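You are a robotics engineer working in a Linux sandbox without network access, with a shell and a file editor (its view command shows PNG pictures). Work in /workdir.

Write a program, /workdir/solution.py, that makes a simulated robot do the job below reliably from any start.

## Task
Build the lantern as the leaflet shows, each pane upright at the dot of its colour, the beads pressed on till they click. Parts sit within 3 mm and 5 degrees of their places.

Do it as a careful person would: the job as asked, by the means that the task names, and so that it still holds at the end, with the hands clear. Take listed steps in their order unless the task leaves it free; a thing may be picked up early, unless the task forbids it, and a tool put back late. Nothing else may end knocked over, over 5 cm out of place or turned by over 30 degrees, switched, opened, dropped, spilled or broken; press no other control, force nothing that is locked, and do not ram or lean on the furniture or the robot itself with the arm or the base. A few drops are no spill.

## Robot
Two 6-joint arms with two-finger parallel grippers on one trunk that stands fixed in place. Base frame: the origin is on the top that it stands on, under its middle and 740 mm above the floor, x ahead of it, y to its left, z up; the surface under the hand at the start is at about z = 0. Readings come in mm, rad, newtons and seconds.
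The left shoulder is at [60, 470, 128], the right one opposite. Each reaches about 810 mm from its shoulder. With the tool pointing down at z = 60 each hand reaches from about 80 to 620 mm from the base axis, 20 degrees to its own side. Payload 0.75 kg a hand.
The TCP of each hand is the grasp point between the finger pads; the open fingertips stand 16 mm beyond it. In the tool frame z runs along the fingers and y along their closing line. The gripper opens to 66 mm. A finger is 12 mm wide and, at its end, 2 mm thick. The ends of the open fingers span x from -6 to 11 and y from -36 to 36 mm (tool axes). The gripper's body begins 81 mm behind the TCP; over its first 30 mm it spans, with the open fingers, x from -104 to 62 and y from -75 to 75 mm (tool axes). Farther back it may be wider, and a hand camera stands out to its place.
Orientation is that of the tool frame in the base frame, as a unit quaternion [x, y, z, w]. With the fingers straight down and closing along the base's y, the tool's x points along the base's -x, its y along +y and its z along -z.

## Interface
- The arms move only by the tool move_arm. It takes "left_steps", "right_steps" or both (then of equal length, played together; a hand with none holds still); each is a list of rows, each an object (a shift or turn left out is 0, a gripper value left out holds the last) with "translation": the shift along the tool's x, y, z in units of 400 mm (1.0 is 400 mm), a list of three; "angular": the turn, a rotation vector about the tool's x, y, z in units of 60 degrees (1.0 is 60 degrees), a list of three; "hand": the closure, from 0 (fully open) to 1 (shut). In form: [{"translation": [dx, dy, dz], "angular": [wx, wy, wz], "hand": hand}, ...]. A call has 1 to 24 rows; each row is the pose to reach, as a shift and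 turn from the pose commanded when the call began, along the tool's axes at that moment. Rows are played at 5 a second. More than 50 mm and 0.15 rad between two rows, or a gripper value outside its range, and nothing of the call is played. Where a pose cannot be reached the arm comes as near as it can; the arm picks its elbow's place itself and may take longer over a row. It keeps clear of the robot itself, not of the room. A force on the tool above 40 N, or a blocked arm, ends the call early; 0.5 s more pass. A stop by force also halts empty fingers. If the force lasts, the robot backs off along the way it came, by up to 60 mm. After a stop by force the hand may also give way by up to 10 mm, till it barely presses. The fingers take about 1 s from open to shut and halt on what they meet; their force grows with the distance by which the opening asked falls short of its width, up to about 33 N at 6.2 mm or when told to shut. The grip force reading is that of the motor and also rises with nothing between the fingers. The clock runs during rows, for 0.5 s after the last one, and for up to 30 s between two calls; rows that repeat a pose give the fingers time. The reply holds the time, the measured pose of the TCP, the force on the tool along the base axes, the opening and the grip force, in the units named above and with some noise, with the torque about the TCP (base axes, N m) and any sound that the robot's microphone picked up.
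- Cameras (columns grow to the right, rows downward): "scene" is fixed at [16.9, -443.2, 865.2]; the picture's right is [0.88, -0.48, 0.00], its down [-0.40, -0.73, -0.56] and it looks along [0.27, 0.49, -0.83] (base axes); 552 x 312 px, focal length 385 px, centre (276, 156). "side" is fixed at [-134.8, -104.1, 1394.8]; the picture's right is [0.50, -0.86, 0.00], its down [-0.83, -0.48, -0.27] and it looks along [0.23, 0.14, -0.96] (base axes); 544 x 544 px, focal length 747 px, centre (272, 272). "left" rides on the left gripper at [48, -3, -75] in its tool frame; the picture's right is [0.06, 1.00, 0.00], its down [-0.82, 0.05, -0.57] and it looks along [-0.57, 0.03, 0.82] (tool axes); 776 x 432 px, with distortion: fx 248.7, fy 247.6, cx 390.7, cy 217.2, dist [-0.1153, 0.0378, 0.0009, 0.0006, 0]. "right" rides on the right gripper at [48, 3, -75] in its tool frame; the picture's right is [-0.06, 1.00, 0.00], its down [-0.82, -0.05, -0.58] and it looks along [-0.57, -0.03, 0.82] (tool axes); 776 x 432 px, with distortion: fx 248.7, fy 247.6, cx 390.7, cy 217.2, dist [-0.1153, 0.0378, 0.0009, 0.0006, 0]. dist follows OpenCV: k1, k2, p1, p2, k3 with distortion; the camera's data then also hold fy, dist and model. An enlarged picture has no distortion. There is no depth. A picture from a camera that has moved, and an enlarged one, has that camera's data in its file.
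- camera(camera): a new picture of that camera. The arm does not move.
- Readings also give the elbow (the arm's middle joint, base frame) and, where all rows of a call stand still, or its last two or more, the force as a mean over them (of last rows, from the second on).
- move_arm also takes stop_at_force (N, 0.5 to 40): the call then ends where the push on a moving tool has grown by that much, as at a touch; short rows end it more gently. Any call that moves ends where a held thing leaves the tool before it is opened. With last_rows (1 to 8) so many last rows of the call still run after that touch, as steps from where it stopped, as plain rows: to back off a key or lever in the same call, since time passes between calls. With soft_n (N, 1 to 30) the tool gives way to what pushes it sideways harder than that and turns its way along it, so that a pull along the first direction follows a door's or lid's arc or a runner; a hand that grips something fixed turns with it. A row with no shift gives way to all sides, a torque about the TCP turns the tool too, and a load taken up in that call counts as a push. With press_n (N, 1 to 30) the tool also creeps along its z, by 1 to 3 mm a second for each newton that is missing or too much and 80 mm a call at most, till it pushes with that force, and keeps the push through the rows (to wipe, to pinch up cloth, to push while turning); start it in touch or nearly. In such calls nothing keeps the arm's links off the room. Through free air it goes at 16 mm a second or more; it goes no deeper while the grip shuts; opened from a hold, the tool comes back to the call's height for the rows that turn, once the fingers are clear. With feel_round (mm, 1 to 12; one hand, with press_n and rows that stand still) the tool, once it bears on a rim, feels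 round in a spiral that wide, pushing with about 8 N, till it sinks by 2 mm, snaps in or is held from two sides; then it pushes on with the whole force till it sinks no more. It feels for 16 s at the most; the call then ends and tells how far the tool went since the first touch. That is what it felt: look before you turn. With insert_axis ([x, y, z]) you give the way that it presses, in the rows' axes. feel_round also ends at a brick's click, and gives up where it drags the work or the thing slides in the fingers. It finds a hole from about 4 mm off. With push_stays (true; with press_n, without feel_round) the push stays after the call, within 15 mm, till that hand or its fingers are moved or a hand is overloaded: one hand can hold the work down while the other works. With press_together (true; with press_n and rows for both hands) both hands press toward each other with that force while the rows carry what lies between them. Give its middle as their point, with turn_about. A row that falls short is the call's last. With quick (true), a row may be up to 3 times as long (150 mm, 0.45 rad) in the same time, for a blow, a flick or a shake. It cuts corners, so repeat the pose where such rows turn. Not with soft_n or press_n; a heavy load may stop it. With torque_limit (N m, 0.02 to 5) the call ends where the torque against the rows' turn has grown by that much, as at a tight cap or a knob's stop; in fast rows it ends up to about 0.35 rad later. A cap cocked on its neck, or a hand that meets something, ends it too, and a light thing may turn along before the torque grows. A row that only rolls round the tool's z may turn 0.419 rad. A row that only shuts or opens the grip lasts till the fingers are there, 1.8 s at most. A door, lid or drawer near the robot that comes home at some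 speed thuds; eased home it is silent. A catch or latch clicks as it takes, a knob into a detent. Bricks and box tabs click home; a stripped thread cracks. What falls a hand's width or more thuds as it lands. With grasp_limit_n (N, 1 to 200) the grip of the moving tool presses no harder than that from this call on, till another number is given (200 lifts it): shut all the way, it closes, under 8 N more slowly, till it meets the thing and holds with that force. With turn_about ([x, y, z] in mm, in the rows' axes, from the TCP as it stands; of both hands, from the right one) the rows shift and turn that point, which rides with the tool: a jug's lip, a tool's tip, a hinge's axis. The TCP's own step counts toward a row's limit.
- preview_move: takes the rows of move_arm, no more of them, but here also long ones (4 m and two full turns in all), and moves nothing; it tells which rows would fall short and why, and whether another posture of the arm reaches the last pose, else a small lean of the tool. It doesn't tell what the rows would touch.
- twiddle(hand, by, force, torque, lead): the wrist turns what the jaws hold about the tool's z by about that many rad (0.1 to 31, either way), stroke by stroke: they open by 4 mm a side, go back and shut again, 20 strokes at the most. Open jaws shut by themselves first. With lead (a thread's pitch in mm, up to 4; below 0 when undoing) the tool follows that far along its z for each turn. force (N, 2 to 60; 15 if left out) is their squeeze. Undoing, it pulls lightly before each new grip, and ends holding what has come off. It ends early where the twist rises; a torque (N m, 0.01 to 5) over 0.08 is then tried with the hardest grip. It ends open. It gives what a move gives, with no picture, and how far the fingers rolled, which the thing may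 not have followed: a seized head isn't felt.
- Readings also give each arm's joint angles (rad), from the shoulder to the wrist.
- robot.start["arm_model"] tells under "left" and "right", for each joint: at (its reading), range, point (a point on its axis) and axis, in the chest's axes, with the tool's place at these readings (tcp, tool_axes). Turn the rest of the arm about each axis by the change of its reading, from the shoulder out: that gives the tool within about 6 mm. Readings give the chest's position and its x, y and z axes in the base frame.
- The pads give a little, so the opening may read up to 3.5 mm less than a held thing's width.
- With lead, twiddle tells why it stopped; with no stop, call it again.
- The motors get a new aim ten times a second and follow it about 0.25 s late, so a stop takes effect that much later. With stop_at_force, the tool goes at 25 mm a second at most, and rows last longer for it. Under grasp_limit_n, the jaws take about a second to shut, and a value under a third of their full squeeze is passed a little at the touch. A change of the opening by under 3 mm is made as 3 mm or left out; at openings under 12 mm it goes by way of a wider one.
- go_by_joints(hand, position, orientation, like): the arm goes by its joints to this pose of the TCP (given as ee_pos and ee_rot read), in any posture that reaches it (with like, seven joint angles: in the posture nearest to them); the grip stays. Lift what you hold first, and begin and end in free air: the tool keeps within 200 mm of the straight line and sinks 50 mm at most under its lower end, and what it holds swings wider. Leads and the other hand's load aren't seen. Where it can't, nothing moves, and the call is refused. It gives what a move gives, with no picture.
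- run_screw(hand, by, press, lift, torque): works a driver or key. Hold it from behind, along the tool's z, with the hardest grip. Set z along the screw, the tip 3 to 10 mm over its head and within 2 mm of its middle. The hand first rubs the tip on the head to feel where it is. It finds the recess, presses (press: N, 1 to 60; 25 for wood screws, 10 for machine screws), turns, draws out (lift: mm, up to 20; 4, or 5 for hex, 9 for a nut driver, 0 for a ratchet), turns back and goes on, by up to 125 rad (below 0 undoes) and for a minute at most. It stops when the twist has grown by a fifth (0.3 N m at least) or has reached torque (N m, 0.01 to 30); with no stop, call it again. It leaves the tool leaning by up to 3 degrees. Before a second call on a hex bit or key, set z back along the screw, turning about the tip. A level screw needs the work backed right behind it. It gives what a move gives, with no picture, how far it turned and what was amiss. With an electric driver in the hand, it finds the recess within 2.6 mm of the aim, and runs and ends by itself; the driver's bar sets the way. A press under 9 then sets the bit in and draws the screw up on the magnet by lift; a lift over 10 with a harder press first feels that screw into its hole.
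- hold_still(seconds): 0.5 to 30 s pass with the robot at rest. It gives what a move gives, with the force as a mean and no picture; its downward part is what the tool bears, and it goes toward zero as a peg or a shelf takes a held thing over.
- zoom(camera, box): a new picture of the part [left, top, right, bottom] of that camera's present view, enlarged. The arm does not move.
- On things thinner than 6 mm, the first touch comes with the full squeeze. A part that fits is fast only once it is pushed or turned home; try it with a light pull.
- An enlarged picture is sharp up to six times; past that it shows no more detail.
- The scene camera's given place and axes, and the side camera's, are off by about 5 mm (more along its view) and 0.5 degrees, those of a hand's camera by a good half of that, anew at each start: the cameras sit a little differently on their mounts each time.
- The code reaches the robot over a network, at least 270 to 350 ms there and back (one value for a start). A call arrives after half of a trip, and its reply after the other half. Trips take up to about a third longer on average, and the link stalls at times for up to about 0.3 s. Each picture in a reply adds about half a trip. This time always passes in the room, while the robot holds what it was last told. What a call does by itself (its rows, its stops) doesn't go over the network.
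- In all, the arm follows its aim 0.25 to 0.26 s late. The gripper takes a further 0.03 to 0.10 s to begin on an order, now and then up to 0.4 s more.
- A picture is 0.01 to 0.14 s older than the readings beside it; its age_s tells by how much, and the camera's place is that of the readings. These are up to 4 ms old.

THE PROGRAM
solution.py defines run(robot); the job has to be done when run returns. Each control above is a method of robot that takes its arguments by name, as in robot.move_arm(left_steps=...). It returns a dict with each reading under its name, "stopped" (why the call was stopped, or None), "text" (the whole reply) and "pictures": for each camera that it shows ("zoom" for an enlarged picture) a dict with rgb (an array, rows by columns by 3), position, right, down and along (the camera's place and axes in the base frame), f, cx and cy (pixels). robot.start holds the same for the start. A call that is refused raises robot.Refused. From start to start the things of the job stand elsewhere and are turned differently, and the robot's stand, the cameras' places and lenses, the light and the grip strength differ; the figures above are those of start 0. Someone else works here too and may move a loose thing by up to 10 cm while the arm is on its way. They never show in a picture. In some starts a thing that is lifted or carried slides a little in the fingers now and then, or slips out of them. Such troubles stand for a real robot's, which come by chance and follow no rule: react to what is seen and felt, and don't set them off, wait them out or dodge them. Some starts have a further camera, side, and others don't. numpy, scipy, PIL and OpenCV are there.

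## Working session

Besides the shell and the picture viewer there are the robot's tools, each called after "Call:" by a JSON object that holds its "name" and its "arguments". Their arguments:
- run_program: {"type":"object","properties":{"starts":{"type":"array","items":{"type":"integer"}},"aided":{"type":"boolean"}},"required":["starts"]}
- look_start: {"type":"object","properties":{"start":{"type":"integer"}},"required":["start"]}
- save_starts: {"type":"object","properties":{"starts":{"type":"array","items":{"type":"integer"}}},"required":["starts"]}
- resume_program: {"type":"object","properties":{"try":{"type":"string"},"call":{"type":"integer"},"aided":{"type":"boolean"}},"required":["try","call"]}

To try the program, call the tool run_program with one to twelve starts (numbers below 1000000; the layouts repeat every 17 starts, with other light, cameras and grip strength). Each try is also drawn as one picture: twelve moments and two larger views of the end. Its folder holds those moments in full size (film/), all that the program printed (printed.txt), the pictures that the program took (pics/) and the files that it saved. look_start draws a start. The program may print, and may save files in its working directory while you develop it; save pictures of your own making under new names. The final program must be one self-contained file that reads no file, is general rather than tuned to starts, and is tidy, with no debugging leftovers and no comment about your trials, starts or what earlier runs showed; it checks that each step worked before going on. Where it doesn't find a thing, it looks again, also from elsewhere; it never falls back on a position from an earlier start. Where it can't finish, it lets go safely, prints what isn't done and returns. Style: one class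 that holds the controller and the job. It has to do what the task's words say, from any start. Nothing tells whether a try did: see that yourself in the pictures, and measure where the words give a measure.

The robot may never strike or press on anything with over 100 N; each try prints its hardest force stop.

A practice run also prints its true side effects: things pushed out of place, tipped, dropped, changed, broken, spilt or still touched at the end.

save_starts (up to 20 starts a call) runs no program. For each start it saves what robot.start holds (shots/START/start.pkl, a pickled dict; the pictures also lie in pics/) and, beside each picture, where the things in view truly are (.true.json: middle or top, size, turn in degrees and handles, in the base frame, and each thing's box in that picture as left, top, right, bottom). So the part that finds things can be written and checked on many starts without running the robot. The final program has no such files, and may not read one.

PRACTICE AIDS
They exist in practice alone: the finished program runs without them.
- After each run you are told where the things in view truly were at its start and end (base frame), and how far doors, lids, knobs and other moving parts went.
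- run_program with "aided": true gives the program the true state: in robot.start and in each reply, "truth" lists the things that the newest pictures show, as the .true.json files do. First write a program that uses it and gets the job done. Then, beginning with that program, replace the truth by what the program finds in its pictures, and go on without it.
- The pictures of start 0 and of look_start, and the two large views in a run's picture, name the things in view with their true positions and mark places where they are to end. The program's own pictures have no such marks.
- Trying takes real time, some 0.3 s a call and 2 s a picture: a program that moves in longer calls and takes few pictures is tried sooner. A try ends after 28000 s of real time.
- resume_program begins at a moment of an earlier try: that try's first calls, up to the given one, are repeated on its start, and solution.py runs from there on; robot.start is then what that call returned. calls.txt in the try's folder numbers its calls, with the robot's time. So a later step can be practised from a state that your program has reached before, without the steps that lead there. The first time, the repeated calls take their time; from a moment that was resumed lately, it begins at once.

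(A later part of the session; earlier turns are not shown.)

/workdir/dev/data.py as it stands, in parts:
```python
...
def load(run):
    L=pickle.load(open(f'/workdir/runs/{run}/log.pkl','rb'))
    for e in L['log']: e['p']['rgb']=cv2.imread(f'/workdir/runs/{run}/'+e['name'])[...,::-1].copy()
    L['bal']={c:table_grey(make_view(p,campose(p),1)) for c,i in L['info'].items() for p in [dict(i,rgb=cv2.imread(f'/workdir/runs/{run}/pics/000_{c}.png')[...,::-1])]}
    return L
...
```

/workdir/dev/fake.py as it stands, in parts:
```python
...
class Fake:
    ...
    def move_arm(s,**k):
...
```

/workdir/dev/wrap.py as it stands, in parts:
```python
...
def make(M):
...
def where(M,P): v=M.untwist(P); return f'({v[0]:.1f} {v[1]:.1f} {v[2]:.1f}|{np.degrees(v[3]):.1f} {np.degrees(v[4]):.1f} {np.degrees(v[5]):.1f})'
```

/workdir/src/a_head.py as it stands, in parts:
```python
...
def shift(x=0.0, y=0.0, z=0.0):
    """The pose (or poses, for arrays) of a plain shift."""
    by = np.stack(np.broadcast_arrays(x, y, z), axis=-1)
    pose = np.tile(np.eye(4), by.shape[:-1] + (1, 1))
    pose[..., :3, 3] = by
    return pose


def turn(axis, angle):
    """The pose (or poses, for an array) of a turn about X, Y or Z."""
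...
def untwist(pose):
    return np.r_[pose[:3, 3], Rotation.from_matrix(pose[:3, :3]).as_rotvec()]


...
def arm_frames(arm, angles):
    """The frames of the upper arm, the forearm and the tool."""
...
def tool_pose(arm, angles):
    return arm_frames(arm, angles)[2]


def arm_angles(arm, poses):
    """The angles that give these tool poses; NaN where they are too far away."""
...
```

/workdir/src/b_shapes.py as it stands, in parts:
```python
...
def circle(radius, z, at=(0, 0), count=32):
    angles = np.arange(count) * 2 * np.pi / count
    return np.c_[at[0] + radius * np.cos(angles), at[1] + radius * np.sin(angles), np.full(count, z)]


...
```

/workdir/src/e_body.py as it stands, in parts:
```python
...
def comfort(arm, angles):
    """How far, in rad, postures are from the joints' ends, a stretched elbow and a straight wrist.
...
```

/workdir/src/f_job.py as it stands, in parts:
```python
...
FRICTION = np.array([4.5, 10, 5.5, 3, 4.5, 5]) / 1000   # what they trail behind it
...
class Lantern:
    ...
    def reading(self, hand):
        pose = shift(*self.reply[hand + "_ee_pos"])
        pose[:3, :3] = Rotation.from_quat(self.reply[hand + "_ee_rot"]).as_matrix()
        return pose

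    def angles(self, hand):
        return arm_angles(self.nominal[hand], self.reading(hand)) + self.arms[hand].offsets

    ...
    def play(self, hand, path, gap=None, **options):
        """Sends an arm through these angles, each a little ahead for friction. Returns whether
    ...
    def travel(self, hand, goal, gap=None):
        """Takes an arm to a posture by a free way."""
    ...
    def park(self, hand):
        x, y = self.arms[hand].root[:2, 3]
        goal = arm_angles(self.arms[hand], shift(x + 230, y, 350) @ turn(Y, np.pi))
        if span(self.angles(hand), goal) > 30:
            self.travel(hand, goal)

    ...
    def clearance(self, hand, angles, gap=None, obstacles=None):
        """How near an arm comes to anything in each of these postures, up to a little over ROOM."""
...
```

```bash
cd /workdir && cat dev/data.py | head -40; ls runs/005_start0 runs/006_start0 runs/007_start0 runs/008_start0 | grep -v png | head -50; python3 - <<'E'
import pickle
s=pickle.load(open('/workdir/shots/9/start.pkl','rb'))
for k,v in s.items():
    if k not in('pictures','text','arm_model'): print(k,v)
print({k:v for k,v in s['pictures']['left'].items() if k!='rgb'})
print(s['arm_model']['left'])
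E
```

```text
import sys,pickle,glob,time; sys.path[:0]=['/workdir/src','/workdir']
from c_vision import *
np.set_printoptions(precision=2,suppress=True,linewidth=200)
def campose(p): return frame([p['right'],p['down'],p['along']],p['position'])
def load(run):
    L=pickle.load(open(f'/workdir/runs/{run}/log.pkl','rb'))
    for e in L['log']: e['p']['rgb']=cv2.imread(f'/workdir/runs/{run}/'+e['name'])[...,::-1].copy()
    L['bal']={c:table_grey(make_view(p,campose(p),1)) for c,i in L['info'].items() for p in [dict(i,rgb=cv2.imread(f'/workdir/runs/{run}/pics/000_{c}.png')[...,::-1])]}
    return L
def thing(kind,form,local,parent=None): return SimpleNamespace(kind=kind,shape=form,local=local,parent=parent)
def draw(view,things,scene=None,s=1,bal=110):
    im=cv2.resize(np.clip(view.image*bal,0,255).astype(np.uint8)[...,::-1],None,fx=s,fy=s,interpolation=cv2.INTER_CUBIC).copy()
    for t in things:
        l=outline(view,t,scene or things,600)
        for (x,y),o in zip(l.pixels*s,l.outer): cv2.circle(im,(int(x),int(y)),1,(0,255,0) if o else (255,0,255),-1)
    return im
from d_calib import *
def calviews(run,L=None):
    L=L or load(run); nom,err,bp=pickle.load(open(f'/workdir/runs/{run}/cal.pkl','rb')); V=[]
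    for e in L['log']:
        h=e['cam']; T=campose(e['p'])
        if h in HANDS:
            a=corrected_arm(nom[h],err[h]); T=tool_pose(a,arm_angles(nom[h],T@inv(nom[h].camera))+a.offsets)@a.camera
        v=make_view(e['p'],T,L['bal'][h]); v.e=e; V.append(v)
        v.frames={k:arm_frames(corrected_arm(nom[k],err[k]),arm_angles(nom[k],e['read'][k])+err[k][:6]) for k in HANDS}
    return L,V,bp
def truths(L):
    out={}
    for e in L['log']:
        for t in e['truth'] or []:
            if t['centre'] not in [x['centre'] for x in out.get(t['name'],[])]: out.setdefault(t['name'],[]).append(t)
    return out
from e_body import *
def wire(im,view,pose,boxes,col=(0,255,255),s=1):
    for lo,hi in boxes:
        C=np.array(list(itertools.product(*zip(lo,hi))))
        for i in range(8):
            for b in(1,2,4):
                if not i&b:
                    P=apply(pose,np.linspace(C[i],C[i|b],12)); P=P[apply(inv(view.pose),P)[:,2]>8]
runs/005_start0:
cal.pkl
calls.txt
film
log.pkl
pics
printed.txt
solution.py

runs/006_start0:
calls.txt
film
pics
printed.txt
solution.py

runs/007_start0:
calls.txt
film
log.pkl
pics
printed.txt
solution.py

runs/008_start0:
calls.txt
film
pics
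printed.txt
solution.py
stopped None
time 0.0
left_ee_pos [287.0, 10.9, 217.5]
left_ee_rot [0.005, 1.0, 0.01, -0.005]
left_wrist_force [0.0, -0.5, -0.7]
left_torque [0.08, 0.01, 0.01]
left_finger_gap 66.0
left_gripper_force 0.0
left_joint angles [1.112, 0.654, 0.0, 0.62, 0.002, 1.89, 1.101]
left_elbow [161.9, 264.0, 329.9]
right_ee_pos [339.1, -427.5, 273.7]
right_ee_rot [-0.001, 1.0, -0.002, -0.007]
right_wrist_force [1.0, -0.7, 0.5]
right_torque [-0.03, -0.01, -0.02]
right_finger_gap 66.0
right_gripper_force 0.0
right_joint angles [0.152, -0.236, 0.0, 1.674, 0.0, 1.719, 0.148]
right_elbow [47.9, -472.2, 434.0]
chest position [0.0, 0.1, 127.9]
chest axes [[1.0, 0.0, 0.0], [0.0, 1.0, 0.0], [0.0, 0.0, 1.0]]
{'position': array([239.1,   6.6, 292.9]), 'right': array([-0.0481,  0.9986,  0.0211]), 'down': array([0.8227, 0.0276, 0.5677]), 'along': array([ 0.5663,  0.0446, -0.8229]), 'f': 248.7, 'cx': 390.7, 'cy': 217.2, 'fy': 247.6, 'dist': array([-0.1153,  0.0378,  0.0009,  0.0006,  0.    ]), 'model': 'radial', 'age_s': 0.028}
{'at': [1.11143, 0.65485, 0.0, 0.61977, 0.00087, 1.89089, 1.10095], 'range': [[-3.05433, 3.05433], [-1.81514, 1.22173], [0.0, 0.0], [0.03491, 3.10669], [-3.05433, 3.05433], [-1.8326, 2.19911], [-3.05433, 3.05433]], 'point': [[60.0, 470.0, -48.0], [60.0, 470.0, 0.0], [60.0, 470.0, 0.0], [162.0, 263.9, 201.7], [246.8, 92.4, 260.1], [289.2, 6.7, 289.2], [288.0, 8.9, 184.5]], 'axis': [[0.0, 0.0, -1.0], [0.8963, 0.4434, 0.0], [0.0, 0.0, 0.0], [0.8963, 0.4434, 0.0], [-0.4241, 0.8573, -0.2918], [0.8964, 0.4432, -0.0009], [0.0114, -0.0211, 0.9997]], 'slides': [False, False, False, False, False, False, False], 'tcp': [287.0, 10.9, 89.5], 'tool_axes': [[-0.9999, 0.0097, 0.0109], [0.01, 0.9997, 0.021], [-0.0106, 0.0211, -0.9997]]}
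```

```bash
cd /workdir && cat > solution.py <<'E'
import sys,pickle; sys.path[:0]=['/workdir/src','/workdir/dev']
import f_job as M, wrap as Wr
from f_job import *
def run(robot):
    L=Wr.make(M)(robot); rng=np.random.default_rng(1); D=[]
    for hand in HANDS: L.play(hand, np.linspace(L.angles(hand), L.angles(hand) + (0, 0.3, 0, 0, 0, 0), 8))
    for hand in HANDS: L.park(hand)
    for hand in HANDS:
        d=L.drives[hand]; arm=L.arms[hand]; side=np.sign(arm.root[1,3])
        def send(tag,*cs):
            rows=[]; back=inv(d.aim)
            for c in cs:
                d.aim=tool_pose(L.nominal[hand],c); m=untwist(back@d.aim)
                rows.append({"translation": (m[:3] / 400).tolist(), "angular": (m[3:] / (60 * DEG)).tolist()})
            L.reply=L.robot.move_arm(**{hand+'_steps':rows})
            D.append(dict(tag=tag,hand=hand,cmd=c.copy(),pose=L.reading(hand),joints=np.array(L.reply[hand+'_joint angles']),elbow=L.reply[hand+'_elbow'],force=L.reply[hand+'_wrist_force'],t=L.reply['time']))
        n=0
        while n<9:
            r=rng.uniform(250,640); b=-side*rng.uniform(0.7,1.15)
            P=shift(*arm.root[:2,3])@turn(Z,b)@shift(r,0,rng.uniform(290,310))@turn(Z,rng.uniform(-.8,.8))@turn(Y,np.pi-rng.uniform(0,1.0))@turn(Z,rng.uniform(-2,2))
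            q=arm_angles(arm,P)
            if comfort(arm,q[None])[0]<.12 or L.clearance(hand,q[None])[0]<26 or P[0,3]>440: continue
            n+=1
            L.travel(hand,q)
            for sg in(1,-1,1,-1):
                s=sg*(np.ones(6) if len(D)%4<2 else np.array([1,1,-1,-1,1,-1]))
                send(('band',n,s),q-.02*s,q-.04*s,q-.04*s,q-.03*s,q-.02*s,q-.01*s,q,q)
            if n%5==1:
                c=q.copy(); dirs=np.ones(6)
                for k in range(48):
                    dirs=np.where(c-q>FRICTION*2.6+.006,-1,np.where(c-q<-.002,1,dirs))
                    c=c+dirs*FRICTION/4.5*1.3
                    send(('stair',n,dirs),c,c)
                for k in range(4): send(('hold',n,dirs),c,c)
            d.goal=q
        L.park(hand)
    pickle.dump((D,L.nominal,robot.start['arm_model']),open('data.pkl','wb'))
E
```

```text
(no output)
```

Call:
{"name": "run_program", "arguments": {"starts": [0,9]}}

```text
start 0: the program ran to its end; ended at 510 s after 307 calls; force stops 0; side effects: none; picture: runs/017_start0/film.png
truly, at the start (base frame, mm): lantern base middle [320.0, 52.0, 62.0], turned 156.0 degrees; battery tea light middle [261.0, 355.0, 18.0], turned 102.0 degrees; grooved post middle [165.0, 96.0, 45.0], turned -75.0 degrees; grooved post middle [85.0, 229.0, 45.0], turned 174.0 degrees; grooved post middle [268.0, 280.0, 45.0], turned 59.0 degrees; grooved post middle [344.0, 208.0, 45.0], turned -125.0 degrees; lantern pane middle [238.0, -161.0, 51.0], turned -5.0 degrees; lantern pane middle [228.0, -263.0, 51.0], turned -5.0 degrees; lantern pane middle [242.0, -114.0, 51.0], turned -5.0 degrees; lantern pane middle [233.0, -214.0, 51.0], turned -5.0 degrees; lantern roof middle [357.0, 515.0,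 21.0], turned 36.0 degrees; cap bead middle [140.0, 6.0, 9.0], turned -158.0 degrees; cap bead middle [86.0, -159.0, 9.0], turned -105.0 degrees; cap bead middle [124.0, -33.0, 9.0], turned -102.0 degrees; cap bead middle [193.0, -39.0, 9.0], turned -4.0 degrees; slotted block middle [235.0, -187.0, 11.0], turned -95.0 degrees
truly, at the end (base frame, mm): lantern base middle [320.0, 52.0, 62.0], turned 156.0 degrees; battery tea light middle [261.0, 355.0, 18.0], turned 102.0 degrees; grooved post middle [165.0, 96.0, 45.0], turned -75.0 degrees; grooved post middle [85.0, 229.0, 45.0], turned 174.0 degrees; grooved post middle [268.0, 280.0, 45.0], turned 59.0 degrees; grooved post middle [344.0, 208.0, 45.0], turned -125.0 degrees; lantern pane middle [238.0, -161.0, 51.0], turned -5.0 degrees; lantern pane middle [228.0, -263.0, 51.0], turned -5.0 degrees; lantern pane middle [242.0, -114.0, 51.0], turned -5.0 degrees; lantern pane middle [233.0, -214.0, 51.0], turned -5.0 degrees; lantern roof middle [357.0, 515.0, 21.0], turned 36.0 degrees; cap bead middle [140.0, 6.0, 9.0], turned -158.0 degrees; cap bead middle [86.0, -159.0, 9.0], turned -105.0 degrees; cap bead middle [124.0, -33.0, 9.0], turned -102.0 degrees; cap bead middle [193.0, -39.0, 9.0], turned -4.0 degrees; glue stick lid middle [600.0, 610.0, 76.0], turned -40.0 degrees

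start 9: the program ran to its end; ended at 488 s after 307 calls; force stops 0; side effects: none; picture: runs/017_start9/film.png
truly, at the start (base frame, mm): lantern base middle [297.0, -87.0, 62.0], turned 96.0 degrees; battery tea light middle [68.0, 86.0, 18.0], turned -156.0 degrees; grooved post middle [436.0, 385.0, 45.0], turned 32.0 degrees; grooved post middle [300.0, 257.0, 45.0], turned 160.0 degrees; grooved post middle [262.0, 106.0, 45.0], turned -78.0 degrees; grooved post middle [89.0, -117.0, 45.0], turned 175.0 degrees; lantern pane middle [331.0, -297.0, 51.0], turned 5.0 degrees; lantern pane middle [341.0, -400.0, 51.0], turned 5.0 degrees; lantern pane middle [327.0, -250.0, 51.0], turned 5.0 degrees; lantern pane middle [336.0, -350.0, 51.0], turned 5.0 degrees; lantern roof middle [159.0, 302.0, 21.0], turned 76.0 degrees; cap bead middle [45.0, -82.0, 9.0], turned -149.0 degrees; cap bead middle [45.0, -185.0, 9.0], turned 73.0 degrees; cap bead middle [245.0, -203.0, 9.0], turned 111.0 degrees; cap bead middle [111.0, -273.0, 9.0], turned -9.0 degrees; slotted block middle [334.0, -323.0, 11.0], turned -85.0 degrees
truly, at the end (base frame, mm): lantern base middle [297.0, -87.0, 62.0], turned 96.0 degrees; battery tea light middle [68.0, 86.0, 18.0], turned -156.0 degrees; grooved post middle [436.0, 385.0, 45.0], turned 32.0 degrees; grooved post middle [300.0, 257.0, 45.0], turned 160.0 degrees; grooved post middle [262.0, 106.0, 45.0], turned -78.0 degrees; grooved post middle [89.0, -117.0, 45.0], turned 175.0 degrees; lantern pane middle [331.0, -297.0, 51.0], turned 5.0 degrees; lantern pane middle [341.0, -400.0, 51.0], turned 5.0 degrees; lantern pane middle [327.0, -250.0, 51.0], turned 5.0 degrees; lantern pane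 middle [336.0, -350.0, 51.0], turned 5.0 degrees; lantern roof middle [159.0, 302.0, 21.0], turned 76.0 degrees; cap bead middle [45.0, -82.0, 9.0], turned -149.0 degrees; cap bead middle [45.0, -185.0, 9.0], turned 73.0 degrees; cap bead middle [245.0, -203.0, 9.0], turned 111.0 degrees; cap bead middle [111.0, -273.0, 9.0], turned -9.0 degrees; slotted block middle [334.0, -323.0, 11.0], turned -85.0 degrees
```

```bash
cd /workdir && cat > /tmp/t20.py <<'E'
import sys,pickle; sys.path[:0]=['/workdir/src','/workdir/dev']
from f_job import *
np.set_printoptions(precision=2,suppress=True,linewidth=200)
import matplotlib; matplotlib.use('Agg'); import matplotlib.pyplot as plt
fig,ax=plt.subplots(4,6,figsize=(18,11)); row=0
for S in(0,9):
    D,nom,model=pickle.load(open(f'/workdir/runs/017_start{S}/data.pkl','rb'))
    for h in HANDS:
        E=[d for d in D if d['hand']==h]
        Q=np.array([arm_angles(nom[h],d['pose']) for d in E]); J=np.array([d['joints'][[0,1,3,4,5,6]] for d in E])
        sg=np.sign([np.corrcoef(Q[:,i],J[:,i])[0,1] for i in range(6)]); off=np.median(Q-sg*J,axis=0)
        print(S,h,sg,off*1000,'sd',(Q-sg*J-off).std(0)*1000)
        A=sg*J+off; P=tool_pose(nom[h],A)[:,:3,3]-np.array([d['pose'][:3,3] for d in E]); print('  pos diff',P.mean(0),P.std(0))
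        C=np.array([d['cmd'] for d in E]); lag=(C-A)*1000
        for n in range(1,10):
            I=[i for i,d in enumerate(E) if d['tag'][:2]==('band',n)]; s=np.array([E[i]['tag'][2] for i in I])
            up=np.array([lag[I][s[:,j]>0,j].mean() for j in range(6)]); dn=np.array([lag[I][s[:,j]<0,j].mean() for j in range(6)])
            if S==0 or h=='right': print('   r',round(np.linalg.norm(E[I[0]]['pose'][:2,3]-nom[h].root[:2,3])),'sag',(up+dn)/2,'F',(up-dn)/2)
        I=[i for i,d in enumerate(E) if d['tag'][0]!='band' and d['tag'][1]==1]
        for j in range(6): ax[row,j].plot((C[I,j]-C[I[0],j])*1000,(A[I,j]-C[I[0],j])*1000,'.-'); ax[row,j].grid()
        row+=1
plt.tight_layout(); plt.savefig('/workdir/m1.png',dpi=80)
E
python3 /tmp/t20.py
```

```text
Traceback (most recent call last):
  File "/tmp/t20.py", line 4, in <module>
    import matplotlib; matplotlib.use('Agg'); import matplotlib.pyplot as plt
    ^^^^^^^^^^^^^^^^^
ModuleNotFoundError: No module named 'matplotlib'
```

```bash
cd /workdir && cat > dev/plot.py <<'E'
import numpy as np, cv2
def plot(series,w=300,h=240,title=''):
    im=np.full((h,w,3),255,np.uint8); X=np.concatenate([np.asarray(s[0],float) for s in series]); Y=np.concatenate([np.asarray(s[1],float) for s in series])
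    x0,x1,y0,y1=X.min(),X.max()+1e-9,Y.min(),Y.max()+1e-9
    for k,(x,y) in enumerate(series):
        P=np.c_[10+(np.asarray(x)-x0)/(x1-x0)*(w-20),h-18-(np.asarray(y)-y0)/(y1-y0)*(h-36)].astype(np.int32); c=[(200,0,0),(0,0,220),(0,150,0),(150,0,150),(0,140,200),(100,100,100)][k%6]
        cv2.polylines(im,[P],False,c,1,cv2.LINE_AA)
        for p in P: cv2.circle(im,tuple(map(int,p)),2,c,-1)
    cv2.putText(im,f'{title} y {y0:.1f}..{y1:.1f}',(4,12),0,.42,(0,0,0),1); cv2.putText(im,f'x {x0:.1f}..{x1:.1f}',(4,h-4),0,.42,(0,0,0),1); cv2.rectangle(im,(0,0),(w-1,h-1),(180,180,180))
    return im
def grid(ims,cols,path):
    ims=ims+[255+0*ims[0]]*(-len(ims)%cols); cv2.imwrite(path,np.vstack([np.hstack(ims[i:i+cols]) for i in range(0,len(ims),cols)]))
E
python3 - <<'E'
s=open('/tmp/t20.py').read()
s=s.replace("import matplotlib; matplotlib.use('Agg'); import matplotlib.pyplot as plt\nfig,ax=plt.subplots(4,6,figsize=(18,11)); row=0","from plot import *\nims=[]; row=0")
s=s.replace("ax[row,j].plot((C[I,j]-C[I[0],j])*1000,(A[I,j]-C[I[0],j])*1000,'.-'); ax[row,j].grid()","ims.append(plot([((C[I,j]-C[I[0],j])*1000,(A[I,j]-C[I[0],j])*1000)],250,200,f'j{j}'))")
s=s.replace("plt.tight_layout(); plt.savefig('/workdir/m1.png',dpi=80)","grid(ims,6,'/workdir/m1.png')")
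open('/tmp/t20.py','w').write(s)
E
python3 /tmp/t20.py
```

```text
0 left [-1. -1. -1. -1.  1. -1.] [  -0.47 1375.44  194.62    0.18   -1.46   -1.15] sd [0.97 0.95 1.32 1.69 1.25 1.87]
  pos diff [ 0.01 -0.01 -0.02] [0.21 0.21 0.34]
   r 380 sag [ 0.89 17.1   7.08 -1.46 -2.15 -0.39] F [4.75 7.5  9.25 1.   2.75 1.75]
   r 475 sag [ 1.27 24.06 -1.86  0.48 -8.53  0.98] F [3.25 6.75 7.25 2.75 4.5  4.75]
   r 272 sag [ 3.23  8.12  9.31 -3.19 -1.62  1.69] F [1.75 7.5  9.   2.   0.5  1.75]
   r 454 sag [ 0.58 18.3  10.83 -1.17  0.34 -1.07] F [ 3.25 11.25 12.75  2.75  3.25  3.5 ]
   r 418 sag [-1.07 21.49  1.64 -0.02 -4.74 -0.99] F [ 2.5  10.75  5.    1.5   0.5   3.5 ]
   r 327 sag [ 5.06  5.47 11.4  -6.18 -4.31  3.13] F [ 4.75  6.75  9.    2.5  -1.75  0.75]
   r 355 sag [ 5.53 13.97  6.72 -2.15 -1.54  3.75] F [ 4.75  9.25 13.    1.5   0.25  3.  ]
   r 438 sag [ 3.08 19.28  4.48 -1.89 -3.72  2.09] F [ 5.   10.75 10.    1.25 -1.    6.  ]
   r 365 sag [ 3.53 14.92  7.35 -1.24 -1.94 -0.17] F [ 3.75  7.   12.25  3.    2.25  2.75]
0 right [ 1. -1. -1.  1.  1.  1.] [  -0.21 1375.39  194.83    0.29   -1.61    0.49] sd [0.74 1.04 1.42 1.2  1.31 1.28]
  pos diff [-0.01  0.03  0.06] [0.28 0.24 0.31]
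   r 402 sag [ 1.85 14.83 12.29 -0.25  1.58  3.41] F [ 5.25 10.5   7.5   1.75  1.5   4.75]
   r 465 sag [ 0.08 18.87 10.43 -0.11 -0.1   0.11] F [4.5  9.   5.25 1.25 3.   4.5 ]
   r 357 sag [-0.8   3.93 15.38  0.76 -2.68 -0.83] F [6.5  6.   7.25 2.25 1.25 2.5 ]
   r 388 sag [ 0.03 13.66 13.1   0.13  1.88 -0.98] F [ 4.5  10.75  7.5   3.    1.75  5.25]
   r 442 sag [-0.54 17.81 11.05  3.34 -0.44  0.55] F [ 6.   12.75  6.75  3.   -0.75  4.75]
   r 383 sag [-0.81 12.39 13.98  1.37  1.67 -1.46] F [5.   8.5  9.25 5.   3.25 2.75]
   r 331 sag [-2.09 11.7   9.47 -0.34 -1.19 -3.01] F [ 8.    7.75 12.5   3.75  1.75  6.5 ]
   r 411 sag [-3.08 12.87 14.07  2.92 -1.25 -1.73] F [ 7.   10.    7.5   3.5   0.25  3.  ]
   r 379 sag [-1.91 15.9  10.51  2.22 -0.97 -2.39] F [5.   6.25 3.75 1.5  2.5  3.75]
9 left [-1. -1. -1. -1.  1. -1.] [  -0.08 1374.79  196.56   -0.1    -0.56   -0.75] sd [0.89 0.87 1.07 1.44 1.22 1.67]
  pos diff [0.04 0.   0.04] [0.25 0.21 0.32]
9 right [ 1. -1. -1.  1.  1.  1.] [  -0.24 1375.53  195.      0.18   -0.92    0.83] sd [0.84 0.83 1.22 1.05 1.3  1.1 ]
  pos diff [ 0.03 -0.01 -0.02] [0.27 0.23 0.3 ]
   r 403 sag [ 0.38 17.    8.31  1.62 -1.62  1.14] F [ 5.25 11.    5.75  1.5  -0.75  5.75]
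   r 466 sag [ 0.1  15.14 15.07  0.76  4.67 -0.68] F [ 3.5  12.75  6.75  2.    0.    4.5 ]
   r 358 sag [-2.53  5.55 14.54  3.98 -3.79 -3.82] F [4.75 8.   7.25 2.75 0.25 2.5 ]
   r 388 sag [-1.7  13.59 13.84  1.23  1.93 -4.55] F [3.25 9.5  5.5  3.   3.25 4.  ]
   r 442 sag [ 0.24 16.44 12.42 -0.04  0.17 -2.94] F [ 4.75 11.75 12.25  3.5   1.25  4.  ]
   r 384 sag [-0.29 15.81  8.97  1.23 -1.06 -1.01] F [5.5  7.25 4.5  1.75 6.   6.  ]
   r 332 sag [-3.07 11.11 11.68  1.51 -0.46 -4.36] F [5.  9.5 7.5 2.5 2.5 4.5]
   r 413 sag [-2.55 15.79  9.56  1.78 -1.97 -1.78] F [ 3.5  11.25  5.75  2.25  1.5   6.25]
   r 380 sag [-3.39 14.82 13.26  1.82  2.83 -2.98] F [ 4.5  10.5   5.25  2.    0.75  4.  ]
```

View /workdir/m1.png

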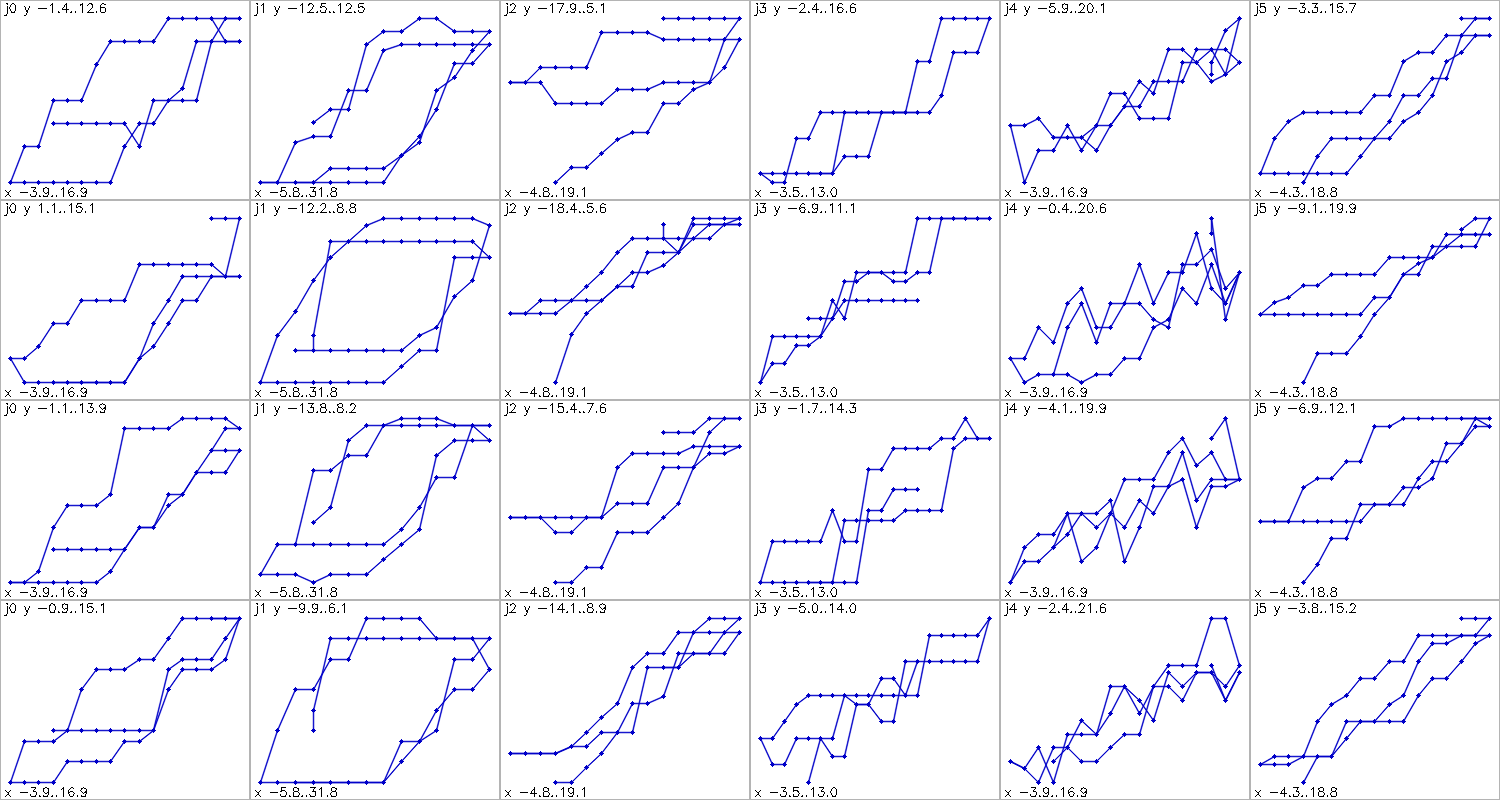

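```bash
cd /workdir && cat > /tmp/t21.py <<'E'
import sys,pickle; sys.path[:0]=['/workdir/src','/workdir/dev']
from f_job import *
np.set_printoptions(precision=3,suppress=True,linewidth=200)
R=[]
for S in(0,9):
    D,nom,model=pickle.load(open(f'/workdir/runs/017_start{S}/data.pkl','rb'))
    for h in HANDS:
        for n in range(1,10):
            E=[d for d in D if d['hand']==h and d['tag'][:2]==('band',n)]
            lag=np.mean([d['cmd']-arm_angles(nom[h],d['pose']) for d in E],axis=0); q=E[0]['cmd']
            u,f,t=arm_frames(nom[h],q); pts=np.array([f[:3,3],(f@shift(nom[h].links[1]))[:3,3],t[:3,3]])-nom[h].root[:3,3]
            x=pts[:,:2]@[np.cos(q[0]),np.sin(q[0])]
            R.append((nom[h],q,lag,x))
lag=np.array([r[2] for r in R])*1000; x=np.array([r[3] for r in R]); q=np.array([r[1] for r in R])
def ev(pred,name):
    e=[]
    for (arm,a,l,_),p in zip(R,pred):
        d=(tool_pose(arm,a+p/1000-l)-tool_pose(arm,a))[:3,3]; e.append(turn(Z,-a[0])[:3,:3]@d)
    e=np.array(e); print(name,'mean',e.mean(0),'sd',e.std(0))
ev(np.tile([0,8,6,0,0,0.],(len(R),1)),'old'); ev(np.tile([0,14,9,0,0,0.],(len(R),1)),'const')
for name,F in(('wrist',np.c_[x[:,1],np.ones(len(x))]),('wrist0',x[:,1:2]),('tcp',np.c_[x[:,2],np.ones(len(x))]),('all',np.c_[x,np.ones(len(x))]),('rise',np.c_[np.cos(q[:,1]),np.ones(len(x))])):
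    c=np.linalg.lstsq(F,lag[:,1:3],rcond=None)[0]; p=0*lag; p[:,1:3]=F@c; print(c.T); ev(p,name)
E
python3 /tmp/t21.py; cat /tmp/p1.txt
```

```text
old mean [ 0.435 -0.205 -4.078] sd [0.997 0.541 1.431]
const mean [-0.303 -0.205 -0.78 ] sd [0.977 0.54  1.207]
[[ 0.054 -5.016]
 [-0.011 14.046]]
wrist mean [-0.182 -0.205 -0.103] sd [0.385 0.54  0.546]
[[0.041]
 [0.027]]
wrist0 mean [-0.317 -0.205 -0.383] sd [0.672 0.54  1.113]
[[  0.072 -13.813]
 [ -0.01   14.324]]
tcp mean [-0.181 -0.205 -0.119] sd [0.677 0.54  0.491]
[[  0.098  -0.056   0.007  24.718]
 [ -0.296   0.3     0.02  -83.718]]
all mean [-0.175 -0.205 -0.084] sd [0.411 0.54  0.403]
[[15.246 10.748]
 [-3.119 10.985]]
rise mean [-0.181 -0.205 -0.099] sd [0.386 0.54  0.553]
0 li:L0(3) po:L10(1) po:L20(1) po:L10(1) po:L10(1) pa:R20(4) pa:R50(4) pa:R40~L40(4) pa:L40(3) ro:L20(1) be:L10(2) be:R20(2) be:L20(2) be:L10(2) 9s
1 li:R0(3) po:R10(1) po:R20(1) po:R20(1) po:L20(1) pa:R20(2) pa:R10(2) pa:R40(3) pa:R10(1) ro:L30(1) be:R10(2) be:R10(2) be:L30(2) be:R20(2) 6s
2 li:L20(3) po:L10(1) po:L10(1) po:L10(1) po:L10(1) pa:R40~L40(3) pa:L40(3) pa:R40~L40(3) pa:L20(2) ro:L20(1) be:L10(2) be:L10(2) be:L20(2) be:L10(2) 11s
3 li:R20(3) po:L10(1) po:L10(1) po:L10(1) po:L10(1) pa:R20(2) pa:R50~L30(4) pa:R10(2) pa:R10(2) ro:L20(1) be:L10(2) be:L10(2) be:R10(2) be:L10(2) 9s
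4 li:L10(3) po:L10(1) po:L10(1) po:L10(1) po:L20(1) pa:R40~L40(4) pa:R50~L30(3) pa:R40~L40(4) pa:L60(5) ro:L10(1) be:L10(2) be:L30(2) be:L30(2) be:R20_L20(2) 15s
5 li:L0(3) po:L10(1) po:L10(1) po:L10(1) po:L20(1) pa:R20(2) pa:R10(2) pa:R30(3) pa:L30(4) ro:L20(1) be:L10(2) be:L10(2) be:L10(2) be:L10(2) 8s
6 li:L0(3) po:L10(1) po:L10(1) po:L10(1) po:L10(1) pa:R40~L40(4) pa:L60(5) pa:R40~L40(3) pa:L40(4) ro:L10(1) be:L10(2) be:L10(2) be:L10(2) be:L10(2) 10s
7 li:R20(3) po:R20(1) po:R30(1) po:L30(1) po:R50(2) pa:R20(2) pa:R40(3) pa:R10(2) pa:R10(2) ro:L30(1) be:R20(2) be:R20(2) be:R10(2) be:R10(2) 5s
8 li:L0(3) po:L20(1) po:L10(1) po:L10(1) po:L20(1) pa:R30(4) pa:R20(2) pa:R10(1) pa:R10(2) ro:L20(1) be:R10(2) be:L10(2) be:L10(2) be:R20(2) 10s
```

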